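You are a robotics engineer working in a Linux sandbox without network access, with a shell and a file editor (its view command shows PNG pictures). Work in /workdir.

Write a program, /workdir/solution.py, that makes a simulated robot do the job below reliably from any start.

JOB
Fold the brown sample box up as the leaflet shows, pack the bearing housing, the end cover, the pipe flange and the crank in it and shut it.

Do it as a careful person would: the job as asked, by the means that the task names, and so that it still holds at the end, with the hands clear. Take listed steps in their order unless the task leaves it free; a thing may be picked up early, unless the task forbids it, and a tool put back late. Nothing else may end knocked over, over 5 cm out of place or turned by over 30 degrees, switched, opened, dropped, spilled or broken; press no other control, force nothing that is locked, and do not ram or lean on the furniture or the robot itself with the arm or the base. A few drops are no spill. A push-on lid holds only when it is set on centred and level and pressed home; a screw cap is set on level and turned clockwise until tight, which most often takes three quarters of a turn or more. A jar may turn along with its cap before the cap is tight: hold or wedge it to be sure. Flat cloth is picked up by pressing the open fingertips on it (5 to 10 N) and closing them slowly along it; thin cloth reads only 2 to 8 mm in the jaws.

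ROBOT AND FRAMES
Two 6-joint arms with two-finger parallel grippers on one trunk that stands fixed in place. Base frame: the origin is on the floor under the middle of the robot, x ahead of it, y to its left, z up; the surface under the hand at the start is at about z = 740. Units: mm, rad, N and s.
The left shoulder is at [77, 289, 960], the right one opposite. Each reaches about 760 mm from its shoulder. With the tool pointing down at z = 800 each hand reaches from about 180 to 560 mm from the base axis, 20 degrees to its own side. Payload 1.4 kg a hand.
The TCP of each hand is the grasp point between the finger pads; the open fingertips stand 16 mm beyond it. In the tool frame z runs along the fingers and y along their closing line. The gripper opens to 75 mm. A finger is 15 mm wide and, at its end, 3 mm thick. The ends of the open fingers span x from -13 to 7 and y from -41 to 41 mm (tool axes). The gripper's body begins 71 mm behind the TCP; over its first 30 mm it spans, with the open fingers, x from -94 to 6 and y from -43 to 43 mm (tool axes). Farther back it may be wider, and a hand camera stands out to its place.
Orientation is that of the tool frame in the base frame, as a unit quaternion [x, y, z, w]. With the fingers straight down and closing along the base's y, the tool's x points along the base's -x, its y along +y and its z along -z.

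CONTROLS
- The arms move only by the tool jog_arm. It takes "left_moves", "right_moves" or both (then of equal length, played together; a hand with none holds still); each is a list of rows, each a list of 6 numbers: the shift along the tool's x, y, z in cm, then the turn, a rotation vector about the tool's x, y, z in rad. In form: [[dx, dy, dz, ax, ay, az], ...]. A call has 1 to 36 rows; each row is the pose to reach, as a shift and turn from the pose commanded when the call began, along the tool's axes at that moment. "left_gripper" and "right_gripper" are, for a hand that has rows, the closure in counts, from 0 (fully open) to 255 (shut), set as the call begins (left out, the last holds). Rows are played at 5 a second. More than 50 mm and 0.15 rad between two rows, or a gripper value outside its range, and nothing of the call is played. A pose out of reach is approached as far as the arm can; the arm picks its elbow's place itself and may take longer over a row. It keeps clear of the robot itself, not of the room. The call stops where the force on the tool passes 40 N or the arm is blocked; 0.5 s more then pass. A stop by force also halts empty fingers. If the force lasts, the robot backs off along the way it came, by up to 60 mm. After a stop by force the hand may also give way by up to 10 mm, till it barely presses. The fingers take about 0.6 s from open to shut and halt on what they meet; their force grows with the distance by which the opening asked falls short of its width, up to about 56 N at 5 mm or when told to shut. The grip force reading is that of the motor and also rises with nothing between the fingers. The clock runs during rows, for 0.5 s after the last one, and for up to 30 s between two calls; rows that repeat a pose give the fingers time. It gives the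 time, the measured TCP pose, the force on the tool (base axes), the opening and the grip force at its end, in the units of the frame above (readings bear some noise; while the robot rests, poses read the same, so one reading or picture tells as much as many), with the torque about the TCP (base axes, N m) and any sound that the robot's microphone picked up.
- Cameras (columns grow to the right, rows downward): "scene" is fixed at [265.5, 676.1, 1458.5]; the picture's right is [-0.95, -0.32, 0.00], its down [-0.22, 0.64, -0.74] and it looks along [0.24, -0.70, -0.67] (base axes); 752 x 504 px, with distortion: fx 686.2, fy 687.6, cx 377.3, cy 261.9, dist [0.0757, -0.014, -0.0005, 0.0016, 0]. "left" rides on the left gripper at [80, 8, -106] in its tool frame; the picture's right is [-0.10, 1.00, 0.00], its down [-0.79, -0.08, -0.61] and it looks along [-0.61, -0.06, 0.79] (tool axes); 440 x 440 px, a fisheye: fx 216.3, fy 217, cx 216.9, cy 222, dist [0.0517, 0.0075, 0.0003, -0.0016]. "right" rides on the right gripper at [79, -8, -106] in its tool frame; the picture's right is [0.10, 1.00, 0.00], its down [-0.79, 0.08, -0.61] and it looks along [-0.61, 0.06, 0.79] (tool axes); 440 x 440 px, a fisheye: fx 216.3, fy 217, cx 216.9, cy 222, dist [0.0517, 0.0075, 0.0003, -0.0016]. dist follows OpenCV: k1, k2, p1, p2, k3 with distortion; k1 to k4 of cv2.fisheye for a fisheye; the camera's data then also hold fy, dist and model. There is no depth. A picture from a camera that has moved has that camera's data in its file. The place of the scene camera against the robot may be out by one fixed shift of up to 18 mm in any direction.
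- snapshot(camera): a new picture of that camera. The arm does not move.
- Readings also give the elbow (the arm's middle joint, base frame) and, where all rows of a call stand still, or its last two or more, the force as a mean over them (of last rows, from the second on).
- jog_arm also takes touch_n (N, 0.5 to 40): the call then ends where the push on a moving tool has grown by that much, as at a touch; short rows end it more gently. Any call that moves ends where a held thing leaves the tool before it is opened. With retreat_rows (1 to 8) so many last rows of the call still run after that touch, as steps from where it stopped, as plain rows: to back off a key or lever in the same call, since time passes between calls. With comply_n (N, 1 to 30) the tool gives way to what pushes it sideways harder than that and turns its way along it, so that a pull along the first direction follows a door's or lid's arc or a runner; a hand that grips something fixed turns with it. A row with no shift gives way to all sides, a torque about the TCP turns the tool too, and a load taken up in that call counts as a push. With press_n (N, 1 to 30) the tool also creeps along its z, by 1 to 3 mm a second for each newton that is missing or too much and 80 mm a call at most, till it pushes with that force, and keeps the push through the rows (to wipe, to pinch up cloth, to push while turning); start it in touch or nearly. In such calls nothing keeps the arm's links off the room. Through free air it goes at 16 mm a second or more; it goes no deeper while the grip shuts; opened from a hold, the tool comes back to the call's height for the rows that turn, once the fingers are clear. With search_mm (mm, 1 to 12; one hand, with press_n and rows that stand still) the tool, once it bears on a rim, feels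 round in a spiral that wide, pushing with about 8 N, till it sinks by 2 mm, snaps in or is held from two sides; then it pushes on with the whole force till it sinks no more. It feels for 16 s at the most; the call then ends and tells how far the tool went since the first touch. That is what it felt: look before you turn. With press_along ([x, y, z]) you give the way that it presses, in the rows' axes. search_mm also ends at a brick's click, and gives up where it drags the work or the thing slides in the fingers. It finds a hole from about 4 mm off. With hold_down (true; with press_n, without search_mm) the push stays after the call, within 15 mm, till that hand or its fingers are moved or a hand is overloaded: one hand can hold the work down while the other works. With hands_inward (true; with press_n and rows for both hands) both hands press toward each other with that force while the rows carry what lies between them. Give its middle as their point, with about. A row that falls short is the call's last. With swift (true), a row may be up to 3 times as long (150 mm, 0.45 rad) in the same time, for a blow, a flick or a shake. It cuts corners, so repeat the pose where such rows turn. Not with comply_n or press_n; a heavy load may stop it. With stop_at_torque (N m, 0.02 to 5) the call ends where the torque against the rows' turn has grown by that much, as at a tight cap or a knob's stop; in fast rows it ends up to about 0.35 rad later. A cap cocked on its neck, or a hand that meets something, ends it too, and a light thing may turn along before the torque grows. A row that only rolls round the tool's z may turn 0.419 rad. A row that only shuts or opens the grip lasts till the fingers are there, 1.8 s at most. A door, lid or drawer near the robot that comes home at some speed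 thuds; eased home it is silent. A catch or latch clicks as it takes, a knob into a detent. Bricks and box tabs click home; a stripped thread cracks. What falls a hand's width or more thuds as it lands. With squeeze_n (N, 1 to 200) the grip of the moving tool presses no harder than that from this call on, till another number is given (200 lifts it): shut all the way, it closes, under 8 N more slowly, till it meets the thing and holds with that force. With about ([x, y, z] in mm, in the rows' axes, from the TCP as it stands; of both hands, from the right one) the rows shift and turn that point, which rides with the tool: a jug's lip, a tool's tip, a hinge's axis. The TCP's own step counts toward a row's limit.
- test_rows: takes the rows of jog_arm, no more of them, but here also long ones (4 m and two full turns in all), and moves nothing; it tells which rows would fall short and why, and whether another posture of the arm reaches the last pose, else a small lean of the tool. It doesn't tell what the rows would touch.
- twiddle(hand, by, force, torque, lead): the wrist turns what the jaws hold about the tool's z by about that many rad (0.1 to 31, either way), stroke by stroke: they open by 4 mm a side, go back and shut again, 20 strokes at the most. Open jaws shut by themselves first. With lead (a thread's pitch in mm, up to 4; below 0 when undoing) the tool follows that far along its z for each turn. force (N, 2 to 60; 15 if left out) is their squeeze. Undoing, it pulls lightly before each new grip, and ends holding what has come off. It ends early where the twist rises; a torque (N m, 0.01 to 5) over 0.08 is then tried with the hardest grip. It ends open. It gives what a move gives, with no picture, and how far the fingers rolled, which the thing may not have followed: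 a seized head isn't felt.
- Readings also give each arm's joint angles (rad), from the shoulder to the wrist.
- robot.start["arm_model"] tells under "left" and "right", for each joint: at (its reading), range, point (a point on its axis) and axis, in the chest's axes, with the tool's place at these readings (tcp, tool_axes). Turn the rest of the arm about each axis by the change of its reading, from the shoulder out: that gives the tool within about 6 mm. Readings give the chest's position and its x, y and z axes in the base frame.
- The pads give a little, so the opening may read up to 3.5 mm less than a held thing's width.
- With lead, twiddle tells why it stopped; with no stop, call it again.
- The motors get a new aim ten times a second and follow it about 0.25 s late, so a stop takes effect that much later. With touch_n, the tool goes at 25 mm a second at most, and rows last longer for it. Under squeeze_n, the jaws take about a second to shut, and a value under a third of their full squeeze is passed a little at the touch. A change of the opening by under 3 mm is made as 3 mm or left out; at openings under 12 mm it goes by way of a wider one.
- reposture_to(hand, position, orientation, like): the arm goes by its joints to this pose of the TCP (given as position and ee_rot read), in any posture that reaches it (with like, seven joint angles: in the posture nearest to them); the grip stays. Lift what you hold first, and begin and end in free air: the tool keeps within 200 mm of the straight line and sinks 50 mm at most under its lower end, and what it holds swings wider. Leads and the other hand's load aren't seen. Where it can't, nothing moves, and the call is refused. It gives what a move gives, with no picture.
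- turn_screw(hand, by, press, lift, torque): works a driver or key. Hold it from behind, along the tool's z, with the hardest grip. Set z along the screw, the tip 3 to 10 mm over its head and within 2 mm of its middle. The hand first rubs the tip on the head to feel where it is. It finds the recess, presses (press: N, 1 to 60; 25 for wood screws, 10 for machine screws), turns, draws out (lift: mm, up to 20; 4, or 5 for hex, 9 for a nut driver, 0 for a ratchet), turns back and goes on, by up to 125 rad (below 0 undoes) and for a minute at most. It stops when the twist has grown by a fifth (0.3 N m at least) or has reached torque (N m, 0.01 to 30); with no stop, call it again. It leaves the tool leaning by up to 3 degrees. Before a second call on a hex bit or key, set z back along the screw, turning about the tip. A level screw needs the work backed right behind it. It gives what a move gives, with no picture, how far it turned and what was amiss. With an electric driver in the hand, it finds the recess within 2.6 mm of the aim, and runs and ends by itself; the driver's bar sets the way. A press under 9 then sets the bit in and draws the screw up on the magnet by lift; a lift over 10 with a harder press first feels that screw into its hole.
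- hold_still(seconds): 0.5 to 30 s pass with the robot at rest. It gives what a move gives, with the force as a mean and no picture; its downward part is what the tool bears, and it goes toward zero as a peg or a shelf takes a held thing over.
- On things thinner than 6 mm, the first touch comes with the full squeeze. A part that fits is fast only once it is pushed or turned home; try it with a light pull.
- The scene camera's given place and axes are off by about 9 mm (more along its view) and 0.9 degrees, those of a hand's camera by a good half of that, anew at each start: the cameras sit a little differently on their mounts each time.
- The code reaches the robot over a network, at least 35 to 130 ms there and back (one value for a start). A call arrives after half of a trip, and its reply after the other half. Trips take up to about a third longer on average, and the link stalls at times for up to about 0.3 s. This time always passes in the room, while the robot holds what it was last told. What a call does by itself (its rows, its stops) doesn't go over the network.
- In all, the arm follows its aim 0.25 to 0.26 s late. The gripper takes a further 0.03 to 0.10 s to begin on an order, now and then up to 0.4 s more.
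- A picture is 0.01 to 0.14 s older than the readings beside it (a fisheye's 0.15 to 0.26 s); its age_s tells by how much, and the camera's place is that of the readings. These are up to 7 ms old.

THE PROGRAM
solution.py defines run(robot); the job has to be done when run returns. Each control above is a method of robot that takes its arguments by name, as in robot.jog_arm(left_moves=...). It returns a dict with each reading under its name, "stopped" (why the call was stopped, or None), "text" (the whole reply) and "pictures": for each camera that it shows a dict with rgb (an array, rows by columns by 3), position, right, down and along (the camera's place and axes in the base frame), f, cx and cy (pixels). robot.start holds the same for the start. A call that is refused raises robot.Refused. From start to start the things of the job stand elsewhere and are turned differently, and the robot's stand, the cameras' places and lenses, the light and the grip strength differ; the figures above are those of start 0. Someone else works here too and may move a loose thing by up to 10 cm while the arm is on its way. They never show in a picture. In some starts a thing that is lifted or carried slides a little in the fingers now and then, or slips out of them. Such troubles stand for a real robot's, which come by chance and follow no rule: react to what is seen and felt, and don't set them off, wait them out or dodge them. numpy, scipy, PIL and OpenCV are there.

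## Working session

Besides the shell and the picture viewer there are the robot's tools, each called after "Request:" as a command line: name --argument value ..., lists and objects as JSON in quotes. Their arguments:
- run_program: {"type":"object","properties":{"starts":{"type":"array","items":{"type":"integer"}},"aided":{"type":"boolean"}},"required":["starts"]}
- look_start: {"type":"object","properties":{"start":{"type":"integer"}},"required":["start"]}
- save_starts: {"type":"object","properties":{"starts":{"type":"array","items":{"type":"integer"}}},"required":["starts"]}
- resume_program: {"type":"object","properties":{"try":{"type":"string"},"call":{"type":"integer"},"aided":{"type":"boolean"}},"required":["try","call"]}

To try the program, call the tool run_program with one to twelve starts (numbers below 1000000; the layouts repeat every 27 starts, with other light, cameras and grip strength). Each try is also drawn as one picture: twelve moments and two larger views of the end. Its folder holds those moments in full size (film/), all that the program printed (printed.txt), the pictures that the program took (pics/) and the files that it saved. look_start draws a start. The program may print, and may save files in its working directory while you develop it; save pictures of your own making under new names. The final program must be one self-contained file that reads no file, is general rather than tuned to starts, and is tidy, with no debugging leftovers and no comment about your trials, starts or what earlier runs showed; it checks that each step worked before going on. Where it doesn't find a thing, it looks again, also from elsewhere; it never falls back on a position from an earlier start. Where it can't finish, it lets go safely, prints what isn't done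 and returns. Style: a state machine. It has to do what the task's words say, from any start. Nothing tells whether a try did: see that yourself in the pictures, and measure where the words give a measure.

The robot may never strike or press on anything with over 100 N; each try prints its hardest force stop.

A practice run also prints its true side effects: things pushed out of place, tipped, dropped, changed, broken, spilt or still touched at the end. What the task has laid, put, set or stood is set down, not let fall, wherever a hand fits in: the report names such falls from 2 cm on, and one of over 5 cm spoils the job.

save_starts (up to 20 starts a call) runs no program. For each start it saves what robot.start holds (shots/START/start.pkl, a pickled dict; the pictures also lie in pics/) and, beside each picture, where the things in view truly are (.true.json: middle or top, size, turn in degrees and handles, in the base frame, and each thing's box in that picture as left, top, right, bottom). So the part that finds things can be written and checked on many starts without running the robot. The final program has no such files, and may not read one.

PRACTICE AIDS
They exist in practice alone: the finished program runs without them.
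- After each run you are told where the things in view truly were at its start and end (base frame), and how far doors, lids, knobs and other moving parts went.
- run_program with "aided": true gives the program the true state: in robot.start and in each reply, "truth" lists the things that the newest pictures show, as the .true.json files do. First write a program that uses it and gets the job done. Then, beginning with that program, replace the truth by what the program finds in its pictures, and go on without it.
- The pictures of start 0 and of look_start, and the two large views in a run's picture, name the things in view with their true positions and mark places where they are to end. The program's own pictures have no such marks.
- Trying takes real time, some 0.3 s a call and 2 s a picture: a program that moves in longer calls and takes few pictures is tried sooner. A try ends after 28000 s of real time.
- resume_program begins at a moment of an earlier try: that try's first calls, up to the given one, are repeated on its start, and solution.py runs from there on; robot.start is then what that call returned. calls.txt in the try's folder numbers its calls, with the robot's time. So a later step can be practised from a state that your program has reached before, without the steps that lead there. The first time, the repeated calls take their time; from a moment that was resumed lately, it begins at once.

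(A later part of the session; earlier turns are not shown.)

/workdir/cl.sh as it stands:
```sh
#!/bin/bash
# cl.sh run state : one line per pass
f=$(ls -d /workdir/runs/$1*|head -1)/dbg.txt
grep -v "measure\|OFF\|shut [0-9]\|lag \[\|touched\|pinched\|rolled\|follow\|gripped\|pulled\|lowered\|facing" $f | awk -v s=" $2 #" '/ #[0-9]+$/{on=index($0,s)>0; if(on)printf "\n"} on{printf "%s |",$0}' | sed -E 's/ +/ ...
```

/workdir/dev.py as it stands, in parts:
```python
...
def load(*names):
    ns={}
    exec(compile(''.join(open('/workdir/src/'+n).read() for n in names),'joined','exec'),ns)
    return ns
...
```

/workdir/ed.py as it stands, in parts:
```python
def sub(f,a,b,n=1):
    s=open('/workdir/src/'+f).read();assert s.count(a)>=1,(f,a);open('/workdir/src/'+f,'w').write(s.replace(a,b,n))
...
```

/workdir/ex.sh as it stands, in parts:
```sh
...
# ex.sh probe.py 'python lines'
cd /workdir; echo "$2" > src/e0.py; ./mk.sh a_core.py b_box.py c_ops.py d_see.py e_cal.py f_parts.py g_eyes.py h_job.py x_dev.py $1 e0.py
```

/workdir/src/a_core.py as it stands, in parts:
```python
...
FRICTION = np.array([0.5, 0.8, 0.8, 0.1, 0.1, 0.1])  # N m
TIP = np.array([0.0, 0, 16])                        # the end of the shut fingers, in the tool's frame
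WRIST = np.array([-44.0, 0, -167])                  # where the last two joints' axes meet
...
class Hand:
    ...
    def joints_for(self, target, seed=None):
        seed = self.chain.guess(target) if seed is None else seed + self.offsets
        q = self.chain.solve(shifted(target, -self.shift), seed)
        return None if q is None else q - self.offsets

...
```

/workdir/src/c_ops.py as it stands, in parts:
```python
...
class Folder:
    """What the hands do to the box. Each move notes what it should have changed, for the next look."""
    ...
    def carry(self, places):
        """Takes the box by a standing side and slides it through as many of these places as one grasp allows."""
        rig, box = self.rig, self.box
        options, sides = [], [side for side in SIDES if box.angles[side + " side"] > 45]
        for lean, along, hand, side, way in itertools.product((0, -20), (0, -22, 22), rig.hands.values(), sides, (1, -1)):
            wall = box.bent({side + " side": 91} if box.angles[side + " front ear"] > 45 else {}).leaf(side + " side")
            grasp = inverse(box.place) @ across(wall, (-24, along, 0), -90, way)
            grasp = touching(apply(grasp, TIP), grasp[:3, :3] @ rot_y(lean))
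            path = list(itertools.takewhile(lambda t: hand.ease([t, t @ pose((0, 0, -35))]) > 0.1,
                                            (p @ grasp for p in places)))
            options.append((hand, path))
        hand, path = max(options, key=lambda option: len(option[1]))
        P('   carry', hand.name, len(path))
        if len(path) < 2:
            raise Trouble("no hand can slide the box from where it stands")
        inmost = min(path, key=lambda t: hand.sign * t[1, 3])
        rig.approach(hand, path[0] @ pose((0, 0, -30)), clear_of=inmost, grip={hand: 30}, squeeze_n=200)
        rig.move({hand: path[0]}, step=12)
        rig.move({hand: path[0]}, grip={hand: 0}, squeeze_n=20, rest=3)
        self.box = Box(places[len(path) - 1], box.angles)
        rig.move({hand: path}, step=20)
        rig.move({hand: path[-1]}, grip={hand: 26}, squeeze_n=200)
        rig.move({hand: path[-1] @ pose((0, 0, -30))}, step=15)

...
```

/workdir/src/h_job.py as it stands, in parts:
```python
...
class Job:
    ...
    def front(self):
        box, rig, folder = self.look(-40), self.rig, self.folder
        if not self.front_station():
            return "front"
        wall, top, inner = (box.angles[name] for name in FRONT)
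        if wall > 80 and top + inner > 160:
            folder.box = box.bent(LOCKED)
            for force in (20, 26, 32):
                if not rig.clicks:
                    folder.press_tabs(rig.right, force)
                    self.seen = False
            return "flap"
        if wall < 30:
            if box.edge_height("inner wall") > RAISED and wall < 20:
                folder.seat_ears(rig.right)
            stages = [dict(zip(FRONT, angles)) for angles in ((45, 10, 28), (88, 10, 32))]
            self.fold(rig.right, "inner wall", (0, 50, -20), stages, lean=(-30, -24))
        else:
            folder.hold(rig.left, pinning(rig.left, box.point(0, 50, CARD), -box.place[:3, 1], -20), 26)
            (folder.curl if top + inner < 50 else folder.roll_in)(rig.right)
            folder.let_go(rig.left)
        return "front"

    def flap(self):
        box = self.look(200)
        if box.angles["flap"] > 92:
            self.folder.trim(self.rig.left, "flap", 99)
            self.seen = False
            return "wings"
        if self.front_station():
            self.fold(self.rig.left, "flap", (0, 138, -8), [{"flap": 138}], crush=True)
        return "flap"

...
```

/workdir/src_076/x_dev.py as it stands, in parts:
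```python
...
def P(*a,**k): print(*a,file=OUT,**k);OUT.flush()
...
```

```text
truly, at the start (base frame, mm): brown sample box middle [539.0, 55.0, 741.0], turned 56.0 degrees; bearing housing middle [465.0, 368.0, 751.0], turned 136.0 degrees; brown sample box inside top [537.0, 56.0, 743.0], turned 56.0 degrees; end cover middle [345.0, 333.0, 751.0], turned -97.0 degrees; pipe flange middle [482.0, -257.0, 752.0], turned 127.0 degrees; crank middle [324.0, -83.0, 751.0], turned -154.0 degrees; brown sample box lid flap middle [312.0, 209.0, 741.0], turned to 0.0 degrees (shut 90.0, open 0.0); brown sample box lid middle [384.0, 160.0, 741.0], turned to 0.0 degrees (shut 90.0, open 0.0); brown sample box right lid wing middle [442.0, 250.0, 741.0], turned to 0.0 degrees (shut 90.0, open 0.0); brown sample box left back ear middle [395.0, 13.0, 741.0], turned to 0.0 degrees (shut 90.0, open 0.0); brown sample box left lid wing middle [322.0, 73.0, 741.0], turned to 0.0 degrees (shut 90.0, open 0.0); brown sample box left side middle [473.0, -41.0, 741.0], turned to 0.0 degrees (shut 90.0, open 0.0); brown sample box back wall middle [459.0, 109.0, 741.0], turned to -0.0 degrees (shut 90.0, open 0.0); brown sample box right back ear middle [525.0, 204.0, 741.0], turned to 0.0 degrees (shut 90.0, open 0.0); brown sample box left front ear middle [554.0, -96.0, 741.0], turned to 0.0 degrees (shut 90.0, open 0.0); brown sample box right side middle [604.0, 151.0, 741.0], turned to 0.0 degrees (shut 90.0, open 0.0)
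truly, at the end (base frame, mm): brown sample box inside top [402.0, 0.0, 743.0], turned 90.0 degrees; brown sample box right side middle [403.0, 96.0, 761.0], turned to 91.0 degrees (shut 90.0, open 0.0); brown sample box right lid wing middle [400.0, 93.0, 762.0], turned to 87.3 degrees (shut 90.0, open 0.0); brown sample box left side middle [404.0, -97.0, 761.0], turned to 89.5 degrees (shut 90.0, open 0.0); brown sample box left lid wing middle [401.0, -93.0, 762.0], turned to 87.1 degrees (shut 90.0, open 0.0); brown sample box back wall middle [327.0, 0.0, 761.0], turned to 90.7 degrees (shut 90.0, open 0.0); brown sample box lid middle [399.0, 0.0, 777.0], turned to 92.2 degrees (shut 90.0, open 0.0); brown sample box wall top middle [477.0, 1.0, 781.0], turned to 81.3 degrees (shut 90.0, open 0.0); brown sample box inner wall middle [473.0, 1.0, 762.0], turned to 97.5 degrees (shut 90.0, open 0.0); brown sample box front wall middle [480.0, 1.0, 761.0], turned to 89.3 degrees (shut 90.0, open 0.0)
truly, parts that move: brown sample box lid flap turns from 90 (shut) to 0 (open) degrees: 0 at the start, 0 to 172 on the way, 100 at the end; brown sample box lid turns from 90 (shut) to 0 (open) degrees: 0 at the start, -0.6 to 92.2 on the way, 92.2 at the end; brown sample box right lid wing turns from 90 (shut) to 0 (open) degrees: 0 at the start, 0 to 100.6 on the way, 87.3 at the end; brown sample box left back ear turns from 90 (shut) to 0 (open) degrees: 0 at the start, -78.9 to 158.2 on the way, 93.1 at the end; brown sample box left lid wing turns from 90 (shut) to 0 (open) degrees: 0 at the start, 0 to 101.5 on the way, 87.1 at the end; brown sample box left side turns from 90 (shut) to 0 (open) degrees: 0 at the start, 0 to 160.7 on the way, 89.5 at the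 end; brown sample box back wall turns from 90 (shut) to 0 (open) degrees: -0 at the start, -0.3 to 90.7 on the way, 90.7 at the end; brown sample box right back ear turns from 90 (shut) to 0 (open) degrees: 0 at the start, -78.6 to 154.4 on the way, 91.1 at the end

start 94: the program ran to its end; ended at 1125 s after 645 calls; force stops 0; side effects: none; picture: runs/077_start94/film.png
truly, at the start (base frame, mm): brown sample box middle [493.0, 14.0, 741.0], turned 89.0 degrees; bearing housing middle [345.0, 174.0, 751.0], turned 175.0 degrees; brown sample box inside top [491.0, 14.0, 743.0], turned 89.0 degrees; end cover middle [538.0, 283.0, 751.0], turned -173.0 degrees; pipe flange middle [482.0, -321.0, 752.0], turned -158.0 degrees; crank middle [614.0, -226.0, 751.0], turned 138.0 degrees; brown sample box left lid wing middle [301.0, -89.0, 741.0], turned to 0.0 degrees (shut 90.0, open 0.0); brown sample box right lid wing middle [305.0, 124.0, 741.0], turned to 0.0 degrees (shut 90.0, open 0.0); brown sample box left back ear middle [395.0, -100.0, 741.0], turned to 0.0 degrees (shut 90.0, open 0.0); brown sample box right back ear middle [399.0, 131.0, 741.0], turned to 0.0 degrees (shut 90.0, open 0.0); brown sample box lid middle [305.0, 17.0, 741.0], turned to -0.0 degrees (shut 90.0, open 0.0); brown sample box back wall middle [396.0, 16.0, 741.0], turned to -0.0 degrees (shut 90.0, open 0.0); brown sample box lid flap middle [219.0, 19.0, 741.0], turned to -0.0 degrees (shut 90.0, open 0.0); brown sample box right side middle [495.0, 130.0, 741.0], turned to 0.0 degrees (shut 90.0, open 0.0); brown sample box left side middle [490.0, -102.0, 741.0], turned to 0.0 degrees (shut 90.0, open 0.0); brown sample box right front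 ear middle [592.0, 128.0, 741.0], turned to 0.0 degrees (shut 90.0, open 0.0)
truly, at the end (base frame, mm): brown sample box inside top [413.0, -2.0, 743.0], turned 89.0 degrees; brown sample box right side middle [417.0, 94.0, 761.0], turned to 90.8 degrees (shut 90.0, open 0.0); brown sample box right lid wing middle [414.0, 91.0, 762.0], turned to 87.3 degrees (shut 90.0, open 0.0); brown sample box left side middle [413.0, -98.0, 761.0], turned to 90.0 degrees (shut 90.0, open 0.0); brown sample box left lid wing middle [410.0, -95.0, 762.0], turned to 87.2 degrees (shut 90.0, open 0.0); brown sample box back wall middle [339.0, 0.0, 761.0], turned to 90.6 degrees (shut 90.0, open 0.0); brown sample box lid middle [410.0, -2.0, 777.0], turned to 92.2 degrees (shut 90.0, open 0.0); brown sample box wall top middle [488.0, -3.0, 781.0], turned to 80.8 degrees (shut 90.0, open 0.0); brown sample box inner wall middle [485.0, -3.0, 762.0], turned to 98.1 degrees (shut 90.0, open 0.0); brown sample box front wall middle [492.0, -3.0, 761.0], turned to 89.3 degrees (shut 90.0, open 0.0)
truly, parts that move: brown sample box left lid wing turns from 90 (shut) to 0 (open) degrees: 0 at the start, 0 to 92.7 on the way, 87.2 at the end; brown sample box right lid wing turns from 90 (shut) to 0 (open) degrees: 0 at the start, 0 to 93.4 on the way, 87.3 at the end; brown sample box left back ear turns from 90 (shut) to 0 (open) degrees: 0 at the start, -78 to 154.7 on the way, 90 at the end; brown sample box right back ear turns from 90 (shut) to 0 (open) degrees: 0 at the start, -77.3 to 146.3 on the way, 90 at the end; brown sample box lid turns from 90 (shut) to 0 (open) degrees: -0 at the start, -0.9 to 92.2 on the way, 92.2 at the end; brown sample box back wall turns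 from 90 (shut) to 0 (open) degrees: -0 at the start, -0.5 to 90.7 on the way, 90.6 at the end; brown sample box lid flap turns from 90 (shut) to 0 (open) degrees: -0 at the start, -0 to 172 on the way, 99.1 at the end; brown sample box right side turns from 90 (shut) to 0 (open) degrees: 0 at the start, 0 to 160.2 on the way, 90.8 at the end

start 102: the program ran to its end; ended at 1212 s after 709 calls; force stops 0; side effects: none; picture: runs/077_start102/film.png
truly, at the start (base frame, mm): brown sample box middle [527.0, -146.0, 741.0], turned 122.0 degrees; bearing housing middle [401.0, 129.0, 751.0], turned 118.0 degrees; brown sample box inside top [526.0, -147.0, 743.0], turned 122.0 degrees; end cover middle [587.0, 265.0, 751.0], turned 166.0 degrees; pipe flange middle [469.0, -417.0, 752.0], turned -66.0 degrees; crank middle [598.0, -340.0, 751.0], turned -16.0 degrees; brown sample box lid flap middle [294.0, -289.0, 741.0], turned to 0.0 degrees (shut 90.0, open 0.0); brown sample box left lid wing middle [421.0, -336.0, 741.0], turned to 0.0 degrees (shut 90.0, open 0.0); brown sample box lid middle [367.0, -244.0, 741.0], turned to 0.0 degrees (shut 90.0, open 0.0); brown sample box left back ear middle [506.0, -295.0, 741.0], turned to 0.0 degrees (shut 90.0, open 0.0); brown sample box right lid wing middle [309.0, -154.0, 741.0], turned to 0.0 degrees (shut 90.0, open 0.0)
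truly, at the end (base frame, mm): brown sample box inside top [417.0, -2.0, 743.0], turned 89.0 degrees; brown sample box left side middle [417.0, -98.0, 761.0], turned to 91.5 degrees (shut 90.0, open 0.0); brown sample box right side middle [420.0, 94.0, 761.0], turned to 91.3 degrees (shut 90.0, open 0.0); brown sample box right lid wing middle [417.0, 91.0, 762.0], turned to 87.4 degrees (shut 90.0, open 0.0); brown sample box back wall middle [342.0, -1.0, 761.0], turned to 90.6 degrees (shut 90.0, open 0.0); brown sample box lid middle [414.0, -2.0, 777.0], turned to 92.2 degrees (shut 90.0, open 0.0); brown sample box wall top middle [492.0, -3.0, 781.0], turned to 81.6 degrees (shut 90.0, open 0.0); brown sample box inner wall middle [488.0, -3.0, 762.0], turned to 97.3 degrees (shut 90.0, open 0.0); brown sample box front wall middle [495.0, -3.0, 761.0], turned to 89.3 degrees (shut 90.0, open 0.0)
truly, parts that move: brown sample box lid flap turns from 90 (shut) to 0 (open) degrees: 0 at the start, 0 to 172 on the way, 99.6 at the end; brown sample box left lid wing turns from 90 (shut) to 0 (open) degrees: 0 at the start, 0 to 100.5 on the way, 87.4 at the end; brown sample box lid turns from 90 (shut) to 0 (open) degrees: 0 at the start, -0.5 to 92.2 on the way, 92.2 at the end; brown sample box left back ear turns from 90 (shut) to 0 (open) degrees: 0 at the start, -78.9 to 150.9 on the way, 89.9 at the end; brown sample box right lid wing turns from 90 (shut) to 0 (open) degrees: 0 at the start, 0 to 96.7 on the way, 87.4 at the end; brown sample box right back ear turns from 90 (shut) to 0 (open) degrees: 0 at the start, -78.8 to 152.1 on the way, 89.9 at the end; brown sample box back wall turns from 90 (shut) to 0 (open) degrees: -0 at the start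, -0.5 to 90.7 on the way, 90.6 at the end; brown sample box right side turns from 90 (shut) to 0 (open) degrees: 0 at the start, 0 to 160.6 on the way, 91.3 at the end
```

```bash
cd /workdir; cp -r src src_077; for d in runs/077*; do echo "$(basename $d|cut -c10-) $(grep -h '^END' $d/dbg.txt|cut -c10-48) clk $(grep -c 'SOUND.*click' $d/dbg.txt) tabs $(grep -c ' tabs ' $d/dbg.txt) $(grep -h 'trim' $d/dbg.txt | sed -E 's/ +/ /g'|cut -c8-60) -> $(grep -h ' true (' $d/dbg.txt | tail -1 | grep -o 'FL.*') $(grep -h 'SOUND' $d/dbg.txt | grep -v click | cut -c1-60|tr '\n' ' ')"; done; ./cl.sh 077_start91 ears XX 330 | head -5; grep -B3 -A3 "STOP" runs/077_start86/dbg.txt | cut -c1-120
```

```text
100 [1, 5, 2, 5, 7, 6, 3, 9, 2, 6, 3] calls clk 1 tabs 0 trim 98.7 [ 0.8 255.8 12.5] F [-0.1 0.3 -1. ] w 2.0 -> FL100 
102 [1, 4, 5, 5, 7, 6, 4, 10, 2, 6, 3] call clk 1 tabs 0 trim 98.9 [ -1. 256.3 12.6] F [-0. 0.2 -1. ] w 2.0 -> FL100 
73 [1, 5, 2, 5, 7, 6, 5, 11, 2, 6, 3] call clk 1 tabs 0 trim 98.7 [ -1.2 255.5 10.1] F [0.1 0.4 0.2] w 2.1 -> FL99 
81 [1, 6, 6, 5, 7, 6, 4, 10, 2, 6, 3] call clk 1 tabs 0 trim 98.8 [ -1.5 254.8 12.5] F [ 0.2 0.4 -1.1] w 2.0 -> FL99 
83 [1, 4, 2, 5, 7, 6, 3, 9, 2, 6, 3] calls clk 1 tabs 0 trim 98.8 [ -0.5 254.6 12.8] F [ 0.2 0.4 -1.3] w 2.1 -> FL101 
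86 [1, 3, 2, 6, 7, 6, 4, 9, 2, 6, 3] calls clk 1 tabs 0 trim 99.0 [ -0.8 256.1 10.8] F [ 0. 0.1 -0.2] w 2.2 -> FL100 
87 [1, 4, 3, 5, 8, 6, 4, 9, 2, 7, 3] calls clk 1 tabs 0 trim 98.6 [ 1.3 256.1 11.5] F [ 0. 0.3 -0.6] w 2.1 -> FL100 
91 [1, 5, 2, 6, 9, 6, 3, 9, 2, 6, 3] calls clk 1 tabs 0 trim 98.9 [ 1. 255.5 13.4] F [-0.1 0.2 -1.6] w 2.0 -> FL100 
93 [1, 4, 4, 5, 9, 5, 4, 9, 5, 6, 3] calls clk 1 tabs 0 trim 98.8 [ -0.6 257.2 11.9] F [ 0.2 0.2 -0.9] w 2.0 -> FL100 
94 [1, 5, 2, 5, 7, 6, 3, 9, 2, 6, 3] calls clk 1 tabs 0 trim 99.0 [ 1.5 256.4 13. ] F [-0. 0. -1.5] w 2.2 -> FL99 
96 [1, 5, 2, 6, 8, 7, 4, 9, 2, 6, 3] calls clk 1 tabs 0 trim 99.0 [ -1.1 256.4 11. ] F [ 0.1 0.1 -0.4] w 2.1 -> FL102 
97 [1, 4, 2, 5, 7, 20, 4, 9, 2, 6, 3] call clk 1 tabs 0 trim 99.0 [ 1. 254.6 12.3] F [ 0. 0.2 -1.2] w 2.0 -> FL100 

221 #1 | > tuck_ear left back ear left |
234 #2 | seen (329,6,-96.8) LS85 RS82 LF-40 RF-43 LB87 RB-41 | true LS83 RS82 LF-40 RF-42 LB89 RB-42 | > tuck_ear right back ear right |
251 #3 | seen (327,6,-96.9) LS84 RS84 LF-39 RF-42 LB86 RB95 | true LS81 RS84 LF-39 RF-42 LB89 RB96 | carry right 13 |
261 #4 | seen (403,-112,-0.5) LS82 RS85 LF-40 RF-43 LB87 RB95 | true LS82 RS84 LF-40 RF-42 LB89 RB96 | > tuck_ear left front ear right |
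   > lift left left side
      118 l touched [-117.9  -25.2   -0.1] F [ -0.7  -0.2 -13.9] w 39.6
      120 l pinched [-121.8  -27.3   -2.5] F [ -2.6   0.1 -28.6] w 39.2
   STOP 121 stopped in row 6 (left hand): the force on the tool passed its limit at 40 N (the readings are from after th
  TROUBLE sides stopped in row 6 (left hand): the force on the tool passed its limit at 40 N (the readings are from afte
127 t=194 sides #2
    measure wide=False share 0.96 0.5s
```

```bash
cd /workdir; ./cl.sh 077_start91 ears XX 200 | sed -n 6,12p; grep -n "STOP" runs/077_start91/dbg.txt | cut -c1-50; grep "facing" runs/077_start91/dbg.txt | cut -c1-90; ./cl.sh 077_start97 front 'LF|RF|LB|RB|LS|RS' 120 | head -24
```

```text
278 #5 | seen (404,-112,-0.5) LS84 RS84 LF84 RF-43 LB87 RB95 | true LS84 RS84 LF85 RF-42 LB89 RB96 | > tuck_ear right front ear right |
295 #6 | seen (405,-113,-0.6) LS85 RS86 LF84 RF84 LB87 RB95 | true LS84 RS86 LF85 RF85 LB89 RB96 | carry left 13 |
301 #7 |
307 #8 | seen (404,-112,-0.4) LS85 RS86 LF84 RF84 LB88 RB94 | true LS84 RS86 LF85 RF85 LB89 RB96 | carry left 13 |
323 #9 | seen (383,-106,-0.2) LS87 RS85 LF84 RF84 LB91 RB95 | true LS90 RS86 LF85 RF85 LB89 RB96 |

114:   STOP 300 stopped in row 17 (left hand): the
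116:   STOP 301 stopped in row 1 (left hand): the 
119:   STOP 302 stopped in row 5 (left hand): the 
121:   STOP 304 stopped in row 1 (left hand): the 
123:   STOP 305 stopped in row 4 (left hand): the 
125:   STOP 307 stopped in row 2 (left hand): the 
      facing -89.99999999999999 173.0565490483264 [70.   0.   2.8]
      facing -90.00000000000003 173.20171754935984 [-70.   -0.    2.8]
      facing 104.2966655049111 103.79359359937328 [ 40.  135.    2.8]
      facing 90.00000000000001 89.52251079617605 [-40.  135.    2.8]

294 #1 | > lift right inner wall |
303 #2 | seen (382,-106,-1.3) I13 | true I13 | > lift right inner wall |
316 #3 | seen (382,-106,-1.3) I22 | true I22 | > seat_ears right | 322 r seated [-72.5 -73.6 37.1] F [0.1 -0.3 -5. ] w 0
338 #4 | seen (381,-107,-1.2) F51 T7 I8 | true F49 I23 | > curl right | 353 r curled [0.4 -60.5 33.4] F [-0.1 -2.8 -9.9]
355 #5 | seen (380,-108,-1.5) F55 T47 I22 | true F52 T50 I24 | > roll_in right | SOUND heard click, click | 375 r presse
379 #6 | seen (380,-105,-1.7) F86 T68 I7 | true F89 T80 I98 | > roll_in right | 396 r pressed [-2.8 -73.4 -0.2] F [-0.1 
400 #7 | seen (379,-105,-1.7) F86 T75 I-3 | true F89 T82 I97 | > roll_in right | 417 r pressed [-1. -72.9 0. ] F [-0.1 -
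421 #8 | seen (379,-105,-1.8) F85 T79 I-8 | true F89 T83 I96 | > roll_in right | 438 r pressed [-1. -73.6 -0.3] F [-0.1 
442 #9 | seen (378,-104,-1.8) F86 T79 I-5 | true F89 T84 I95 | > roll_in right | 459 r pressed [-1. -73.6 -0.3] F [-0.2 
463 #10 | seen (379,-104,-1.7) F86 T79 I-7 | true F89 T84 I95 | > roll_in right | 480 r pressed [0.6 -73.3 1.2] F [-0.2 
484 #11 | seen (378,-104,-1.9) F86 T78 I-6 | true F89 T84 I95 | > roll_in right | 501 r pressed [-2. -73. -0.2] F [-0.1 
505 #12 | seen (378,-103,-1.8) F86 T76 I-4 | true F89 T84 I95 | > roll_in right | 522 r pressed [-1.7 -73.4 0.3] F [-0. 
526 #13 | seen (378,-103,-1.8) F86 T77 I-5 | true F89 T84 I95 | > roll_in right | 543 r pressed [-2.8 -73.3 -0.1] F [-0.
547 #14 | seen (377,-103,-1.8) F86 T76 I-3 | true F89 T85 I94 | > roll_in right | 564 r pressed [-1.7 -73.5 0.1] F [-0.1
568 #15 | seen (378,-102,-1.8) F86 T76 I-4 | true F89 T84 I95 | > roll_in right | 585 r pressed [-2.3 -73.8 -0.2] F [-0.
589 #16 | seen (377,-102,-1.9) F85 T81 I-9 | true F89 T84 I95 | > roll_in right | 606 r pressed [-2.2 -74.4 0.2] F [-0.1
610 #17 | seen (378,-102,-1.8) F86 T78 I-4 | true F89 T85 I94 | > roll_in right | 627 r pressed [-2.5 -72.9 -0. ] F [0. 
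631 #18 | seen (378,-101,-1.8) F86 T79 I-7 | true F89 T84 I94 | > roll_in right | 648 r pressed [-2.6 -72.8 0.3] F [-0. 
652 #19 | seen (378,-101,-1.8) F86 T79 I-6 | true F89 T84 I94 | > roll_in right | 669 r pressed [-1.9 -72.9 0.6] F [-0. 
673 #20 | seen (377,-102,-2.0) F88 T95 I85 | true F89 T84 I94 |
```

```bash
cd /workdir; python3 - <<'E'
import pickle,numpy as np
np.set_printoptions(precision=2,suppress=True,linewidth=200)
L=pickle.load(open('runs/077_start91/log.pkl','rb'))
for n in range(298,310):
    l=L[n-1];r=l['r'];print(n,l['name'][:4],[ (k[0],len(v)) for k,v in l['args'].items() if 'moves' in k],*[f"{h[0]} {np.round(r[h+'_position'])} F{np.round(r[h+'_contact_force'])} el{np.round(r[h+'_elbow'])}" for h in('left','right') if h+'_position' in r],l['q']['left'],(r.get('stopped') or '')[10:20])
E
ls runs/077_start91/film | head -20 | tr '\n' ' '; ls runs/077_start91/pics | wc -l; sed -n '295,302p' runs/077_start91/calls.txt | cut -c1-80
```

```text
298 snap [] [0.56 0.76 0.97 1.33 1.53 0.45] 
299 snap [] [0.56 0.76 0.97 1.33 1.53 0.45] 
300 jog_ [('l', 17), ('r', 17)] l [ 332. -150.  820.] F[-8. 12. -3.] el[ 196.   64. 1037.] r [ 330. -456.  916.] F[-2.  1.  0.] el[ 140. -340. 1215.] [ 1.05  1.27  0.43  1.27  1.52 -0.47]  row 17 (l
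301 jog_ [('l', 1)] l [ 328. -142.  806.] F[ 2. -5. -2.] el[ 197.   62. 1030.] r [ 330. -456.  916.] F[ 1. -0. -0.] el[ 140. -340. 1215.] [ 1.05  1.3   0.43  1.29  1.52 -0.47]  row 1 (le
302 jog_ [('l', 17), ('r', 17)] l [ 359. -128.  816.] F[-8. 10. -0.] el[ 213.   74. 1035.] r [ 346. -438.  918.] F[-2.  0.  1.] el[ 148. -337. 1213.] [ 0.97  1.28  0.43  1.27  1.52 -0.35]  row 5 (le
303 jog_ [('l', 1)] l [ 358. -129.  819.] F[ 0. -1. -0.] el[ 213.   74. 1036.] r [ 346. -438.  918.] F[ 1. -0. -0.] el[ 148. -337. 1213.] [ 0.98  1.28  0.42  1.27  1.52 -0.35] 
304 jog_ [('l', 1)] l [ 356. -128.  808.] F[-3.  6. -1.] el[ 213.   73. 1033.] r [ 346. -438.  918.] F[-1.  0. -0.] el[ 148. -337. 1213.] [ 0.98  1.29  0.45  1.25  1.52 -0.35]  row 1 (le
305 jog_ [('l', 15), ('r', 15)] l [ 368. -114.  803.] F[-8. 10. -5.] el[ 221.   79. 1034.] r [ 353. -426.  919.] F[ 4. -1.  1.] el[ 152. -334. 1212.] [ 0.94  1.29  0.47  1.25  1.52 -0.28]  row 4 (le
306 jog_ [('l', 1)] l [ 371. -120.  818.] F[  8. -10.  -2.] el[ 220.   80. 1039.] r [ 353. -426.  919.] F[ 0. -1.  1.] el[ 152. -334. 1212.] [ 0.94  1.27  0.45  1.25  1.52 -0.27] 
307 jog_ [('l', 2)] l [ 372. -124.  834.] F[ 6. -9.  0.] el[ 218.   82. 1046.] r [ 354. -426.  919.] F[ 2. -2. -0.] el[ 152. -334. 1212.] [ 0.94  1.24  0.44  1.25  1.52 -0.27]  row 2 (le
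308 jog_ [('l', 13), ('r', 13)] l [417.  42. 936.] F[11. -7.  2.] el[ 231.  191. 1151.] r [ 417. -289.  927.] F[-0. -1. -2.] el[ 193. -294. 1199.] [0.57 0.76 0.94 1.33 1.53 0.44] 
309 hold [] l [413.  46. 931.] F[ 4. -2.  0.] el[ 230.  191. 1151.] r [ 418. -289.  927.] F[-2. -0. -1.] el[ 193. -295. 1199.] [0.57 0.76 0.96 1.33 1.53 0.44] 
00_0s.png 01_39s.png 02_90s.png 03_132s.png 04_187s.png 05_263s.png 06_408s.png 07_565s.png 08_696s.png 09_813s.png 10_1006s.png 11_1138s.png 222
295 486.2 s jog_arm
296 490.1 s jog_arm
297 491.4 s hold_still
298 491.5 s snapshot
299 491.6 s snapshot
300 498.4 s jog_arm
301 499.2 s jog_arm
302 500.9 s jog_arm
```

```bash
cd /workdir; python3 - <<'E'
import pickle,glob,numpy as np,collections,re
C=collections.defaultdict(list)
for d in sorted(glob.glob('runs/07[67]*')):
    L=pickle.load(open(d+'/log.pkl','rb'));S=pickle.load(open(d+'/states.pkl','rb'));m={}
    for n,l in enumerate(L,1):
        st=S[max(k for k in S if k<n)]['state']
        for h in('left','right'):
            k=(st,h[0]);q=l['q'][h][2]
            if q<m.get(k,(9,))[0]: m[k]=(q,n,np.linalg.norm(l['r'].get(h+'_contact_force',[0])))
    for k,v in m.items(): C[k].append((round(v[0],2),d[-2:],v[1]))
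for k,v in C.items():
    v.sort();print(k,[f'{a:.2f}:{b}' for a,b,c in v[:5]],'med',v[len(v)//2][0])
print(np.round(S[0]['start']['arm_model']['left']['range'],2).tolist())
L=pickle.load(open('runs/077_start86/log.pkl','rb'))
for n in(120,121): print(np.round(L[n-1]['q']['left'],2),L[n-1]['r']['left_contact_force'],L[n-1]['r']['left_position'])
E
```

```text
('survey', 'l') ['0.44:97', '0.89:61', '0.89:83', '0.89:86', '0.91:02'] med 1.1
('survey', 'r') ['0.89:93', '0.90:00', '0.90:73', '0.90:73', '0.91:79'] med 1.18
('clear', 'l') ['0.39:81', '0.45:75', '0.51:83', '0.55:02', '0.56:58'] med 0.88
('clear', 'r') ['0.51:02', '0.51:94', '0.52:75', '0.55:97', '0.63:76'] med 1.02
('lay_out', 'l') ['0.37:87', '0.66:75', '0.69:02', '0.70:93', '1.22:58'] med 1.36
('lay_out', 'r') ['0.66:93', '0.75:87', '0.83:75', '0.86:02', '0.94:58'] med 1.36
('sides', 'l') ['0.95:73', '0.95:96', '0.96:71', '1.01:73', '1.02:00'] med 1.16
('sides', 'r') ['0.94:94', '0.97:73', '1.00:73', '1.01:00', '1.01:02'] med 1.15
('ears', 'l') ['0.42:91', '0.51:73', '0.51:87', '0.52:71', '0.55:94'] med 0.72
('ears', 'r') ['0.52:91', '0.56:73', '0.56:75', '0.57:00', '0.57:77'] med 0.72
('front', 'l') ['0.88:73', '0.93:00', '0.96:96', '0.97:87', '0.98:72'] med 1.01
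('front', 'r') ['1.49:61', '1.50:94', '1.53:68', '1.53:93', '1.54:71'] med 1.59
('flap', 'l') ['1.22:73', '1.27:72', '1.27:96', '1.29:76', '1.30:00'] med 1.32
('flap', 'r') ['1.04:61', '1.06:93', '1.10:68', '1.10:94', '1.11:79'] med 1.16
('wings', 'l') ['0.59:94', '0.62:61', '0.66:68', '1.19:96', '1.23:97'] med 1.26
('wings', 'r') ['0.47:76', '0.49:73', '0.50:00', '0.53:83', '0.55:72'] med 1.18
('back', 'l') ['0.54:96', '0.58:00', '0.58:72', '0.64:87', '0.66:73'] med 0.75
('back', 'r') ['0.47:76', '0.52:94', '0.57:71', '0.59:61', '0.60:74'] med 0.69
('pack', 'l') ['0.64:68', '0.70:96', '0.74:00', '0.74:73', '0.75:72'] med 0.81
('pack', 'r') ['0.48:77', '0.49:76', '0.53:00', '0.56:96', '0.59:73'] med 0.79
('shut', 'l') ['0.57:75', '0.58:87', '0.59:83', '0.60:76', '0.60:97'] med 0.73
('shut', 'r') ['1.27:61', '1.30:94', '1.32:68', '1.33:71', '1.34:79'] med 1.37
[[-2.58, 3.02], [-1.54, 2.06], [0.0, 0.0], [0.03, 3.05], [-1.54, 1.54], [0.03, 3.11], [-2.06, 2.06]]
[0.51 0.66 1.91 0.55 1.51 0.49] [1.1, -2.0, 28.0] [335.3, 111.4, 754.7]
[0.69 0.92 1.44 1.11 1.87 0.69] [-1.8, 3.0, 1.9] [333.0, 103.2, 770.2]
```

```bash
cd /workdir; cat > /tmp/ed4.py <<'E'
from ed import *
sub('h_job.py','if wall > 80 and top + inner > 160:','if wall > 80 and (rig.clicks or top + inner > 160):')
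sub('c_ops.py','''            options.append((hand, path))
        hand, path = max(options, key=lambda option: len(option[1]))
''','''            options.append((len(path), min([0.6] + [hand.joints_for(t)[ELBOW] for t in path]), hand, path))
        hand, path = max(options, key=lambda option: option[:2])[2:]
''')
sub('a_core.py','''TIP = np''','''ELBOW = 2                                           # near straight, its friction reads as a large force
TIP = np''')
sub('h_job.py','"flap", 99)','"flap", 98)')
E
PYTHONPATH=/workdir python3 /tmp/ed4.py; cat > src/e2.py <<'E'
_trim=Folder.trim
def trim(self,hand,name,angle):
    angle=(91,93,95)[int(G['start']['left_joint angles'][0]*1000+G['start']['right_joint angles'][1]*1000)%3];P('   want',angle);return _trim(self,hand,name,angle)
Folder.trim=trim
E
./ex.sh e2.py pass
```

```text
(no output)
```

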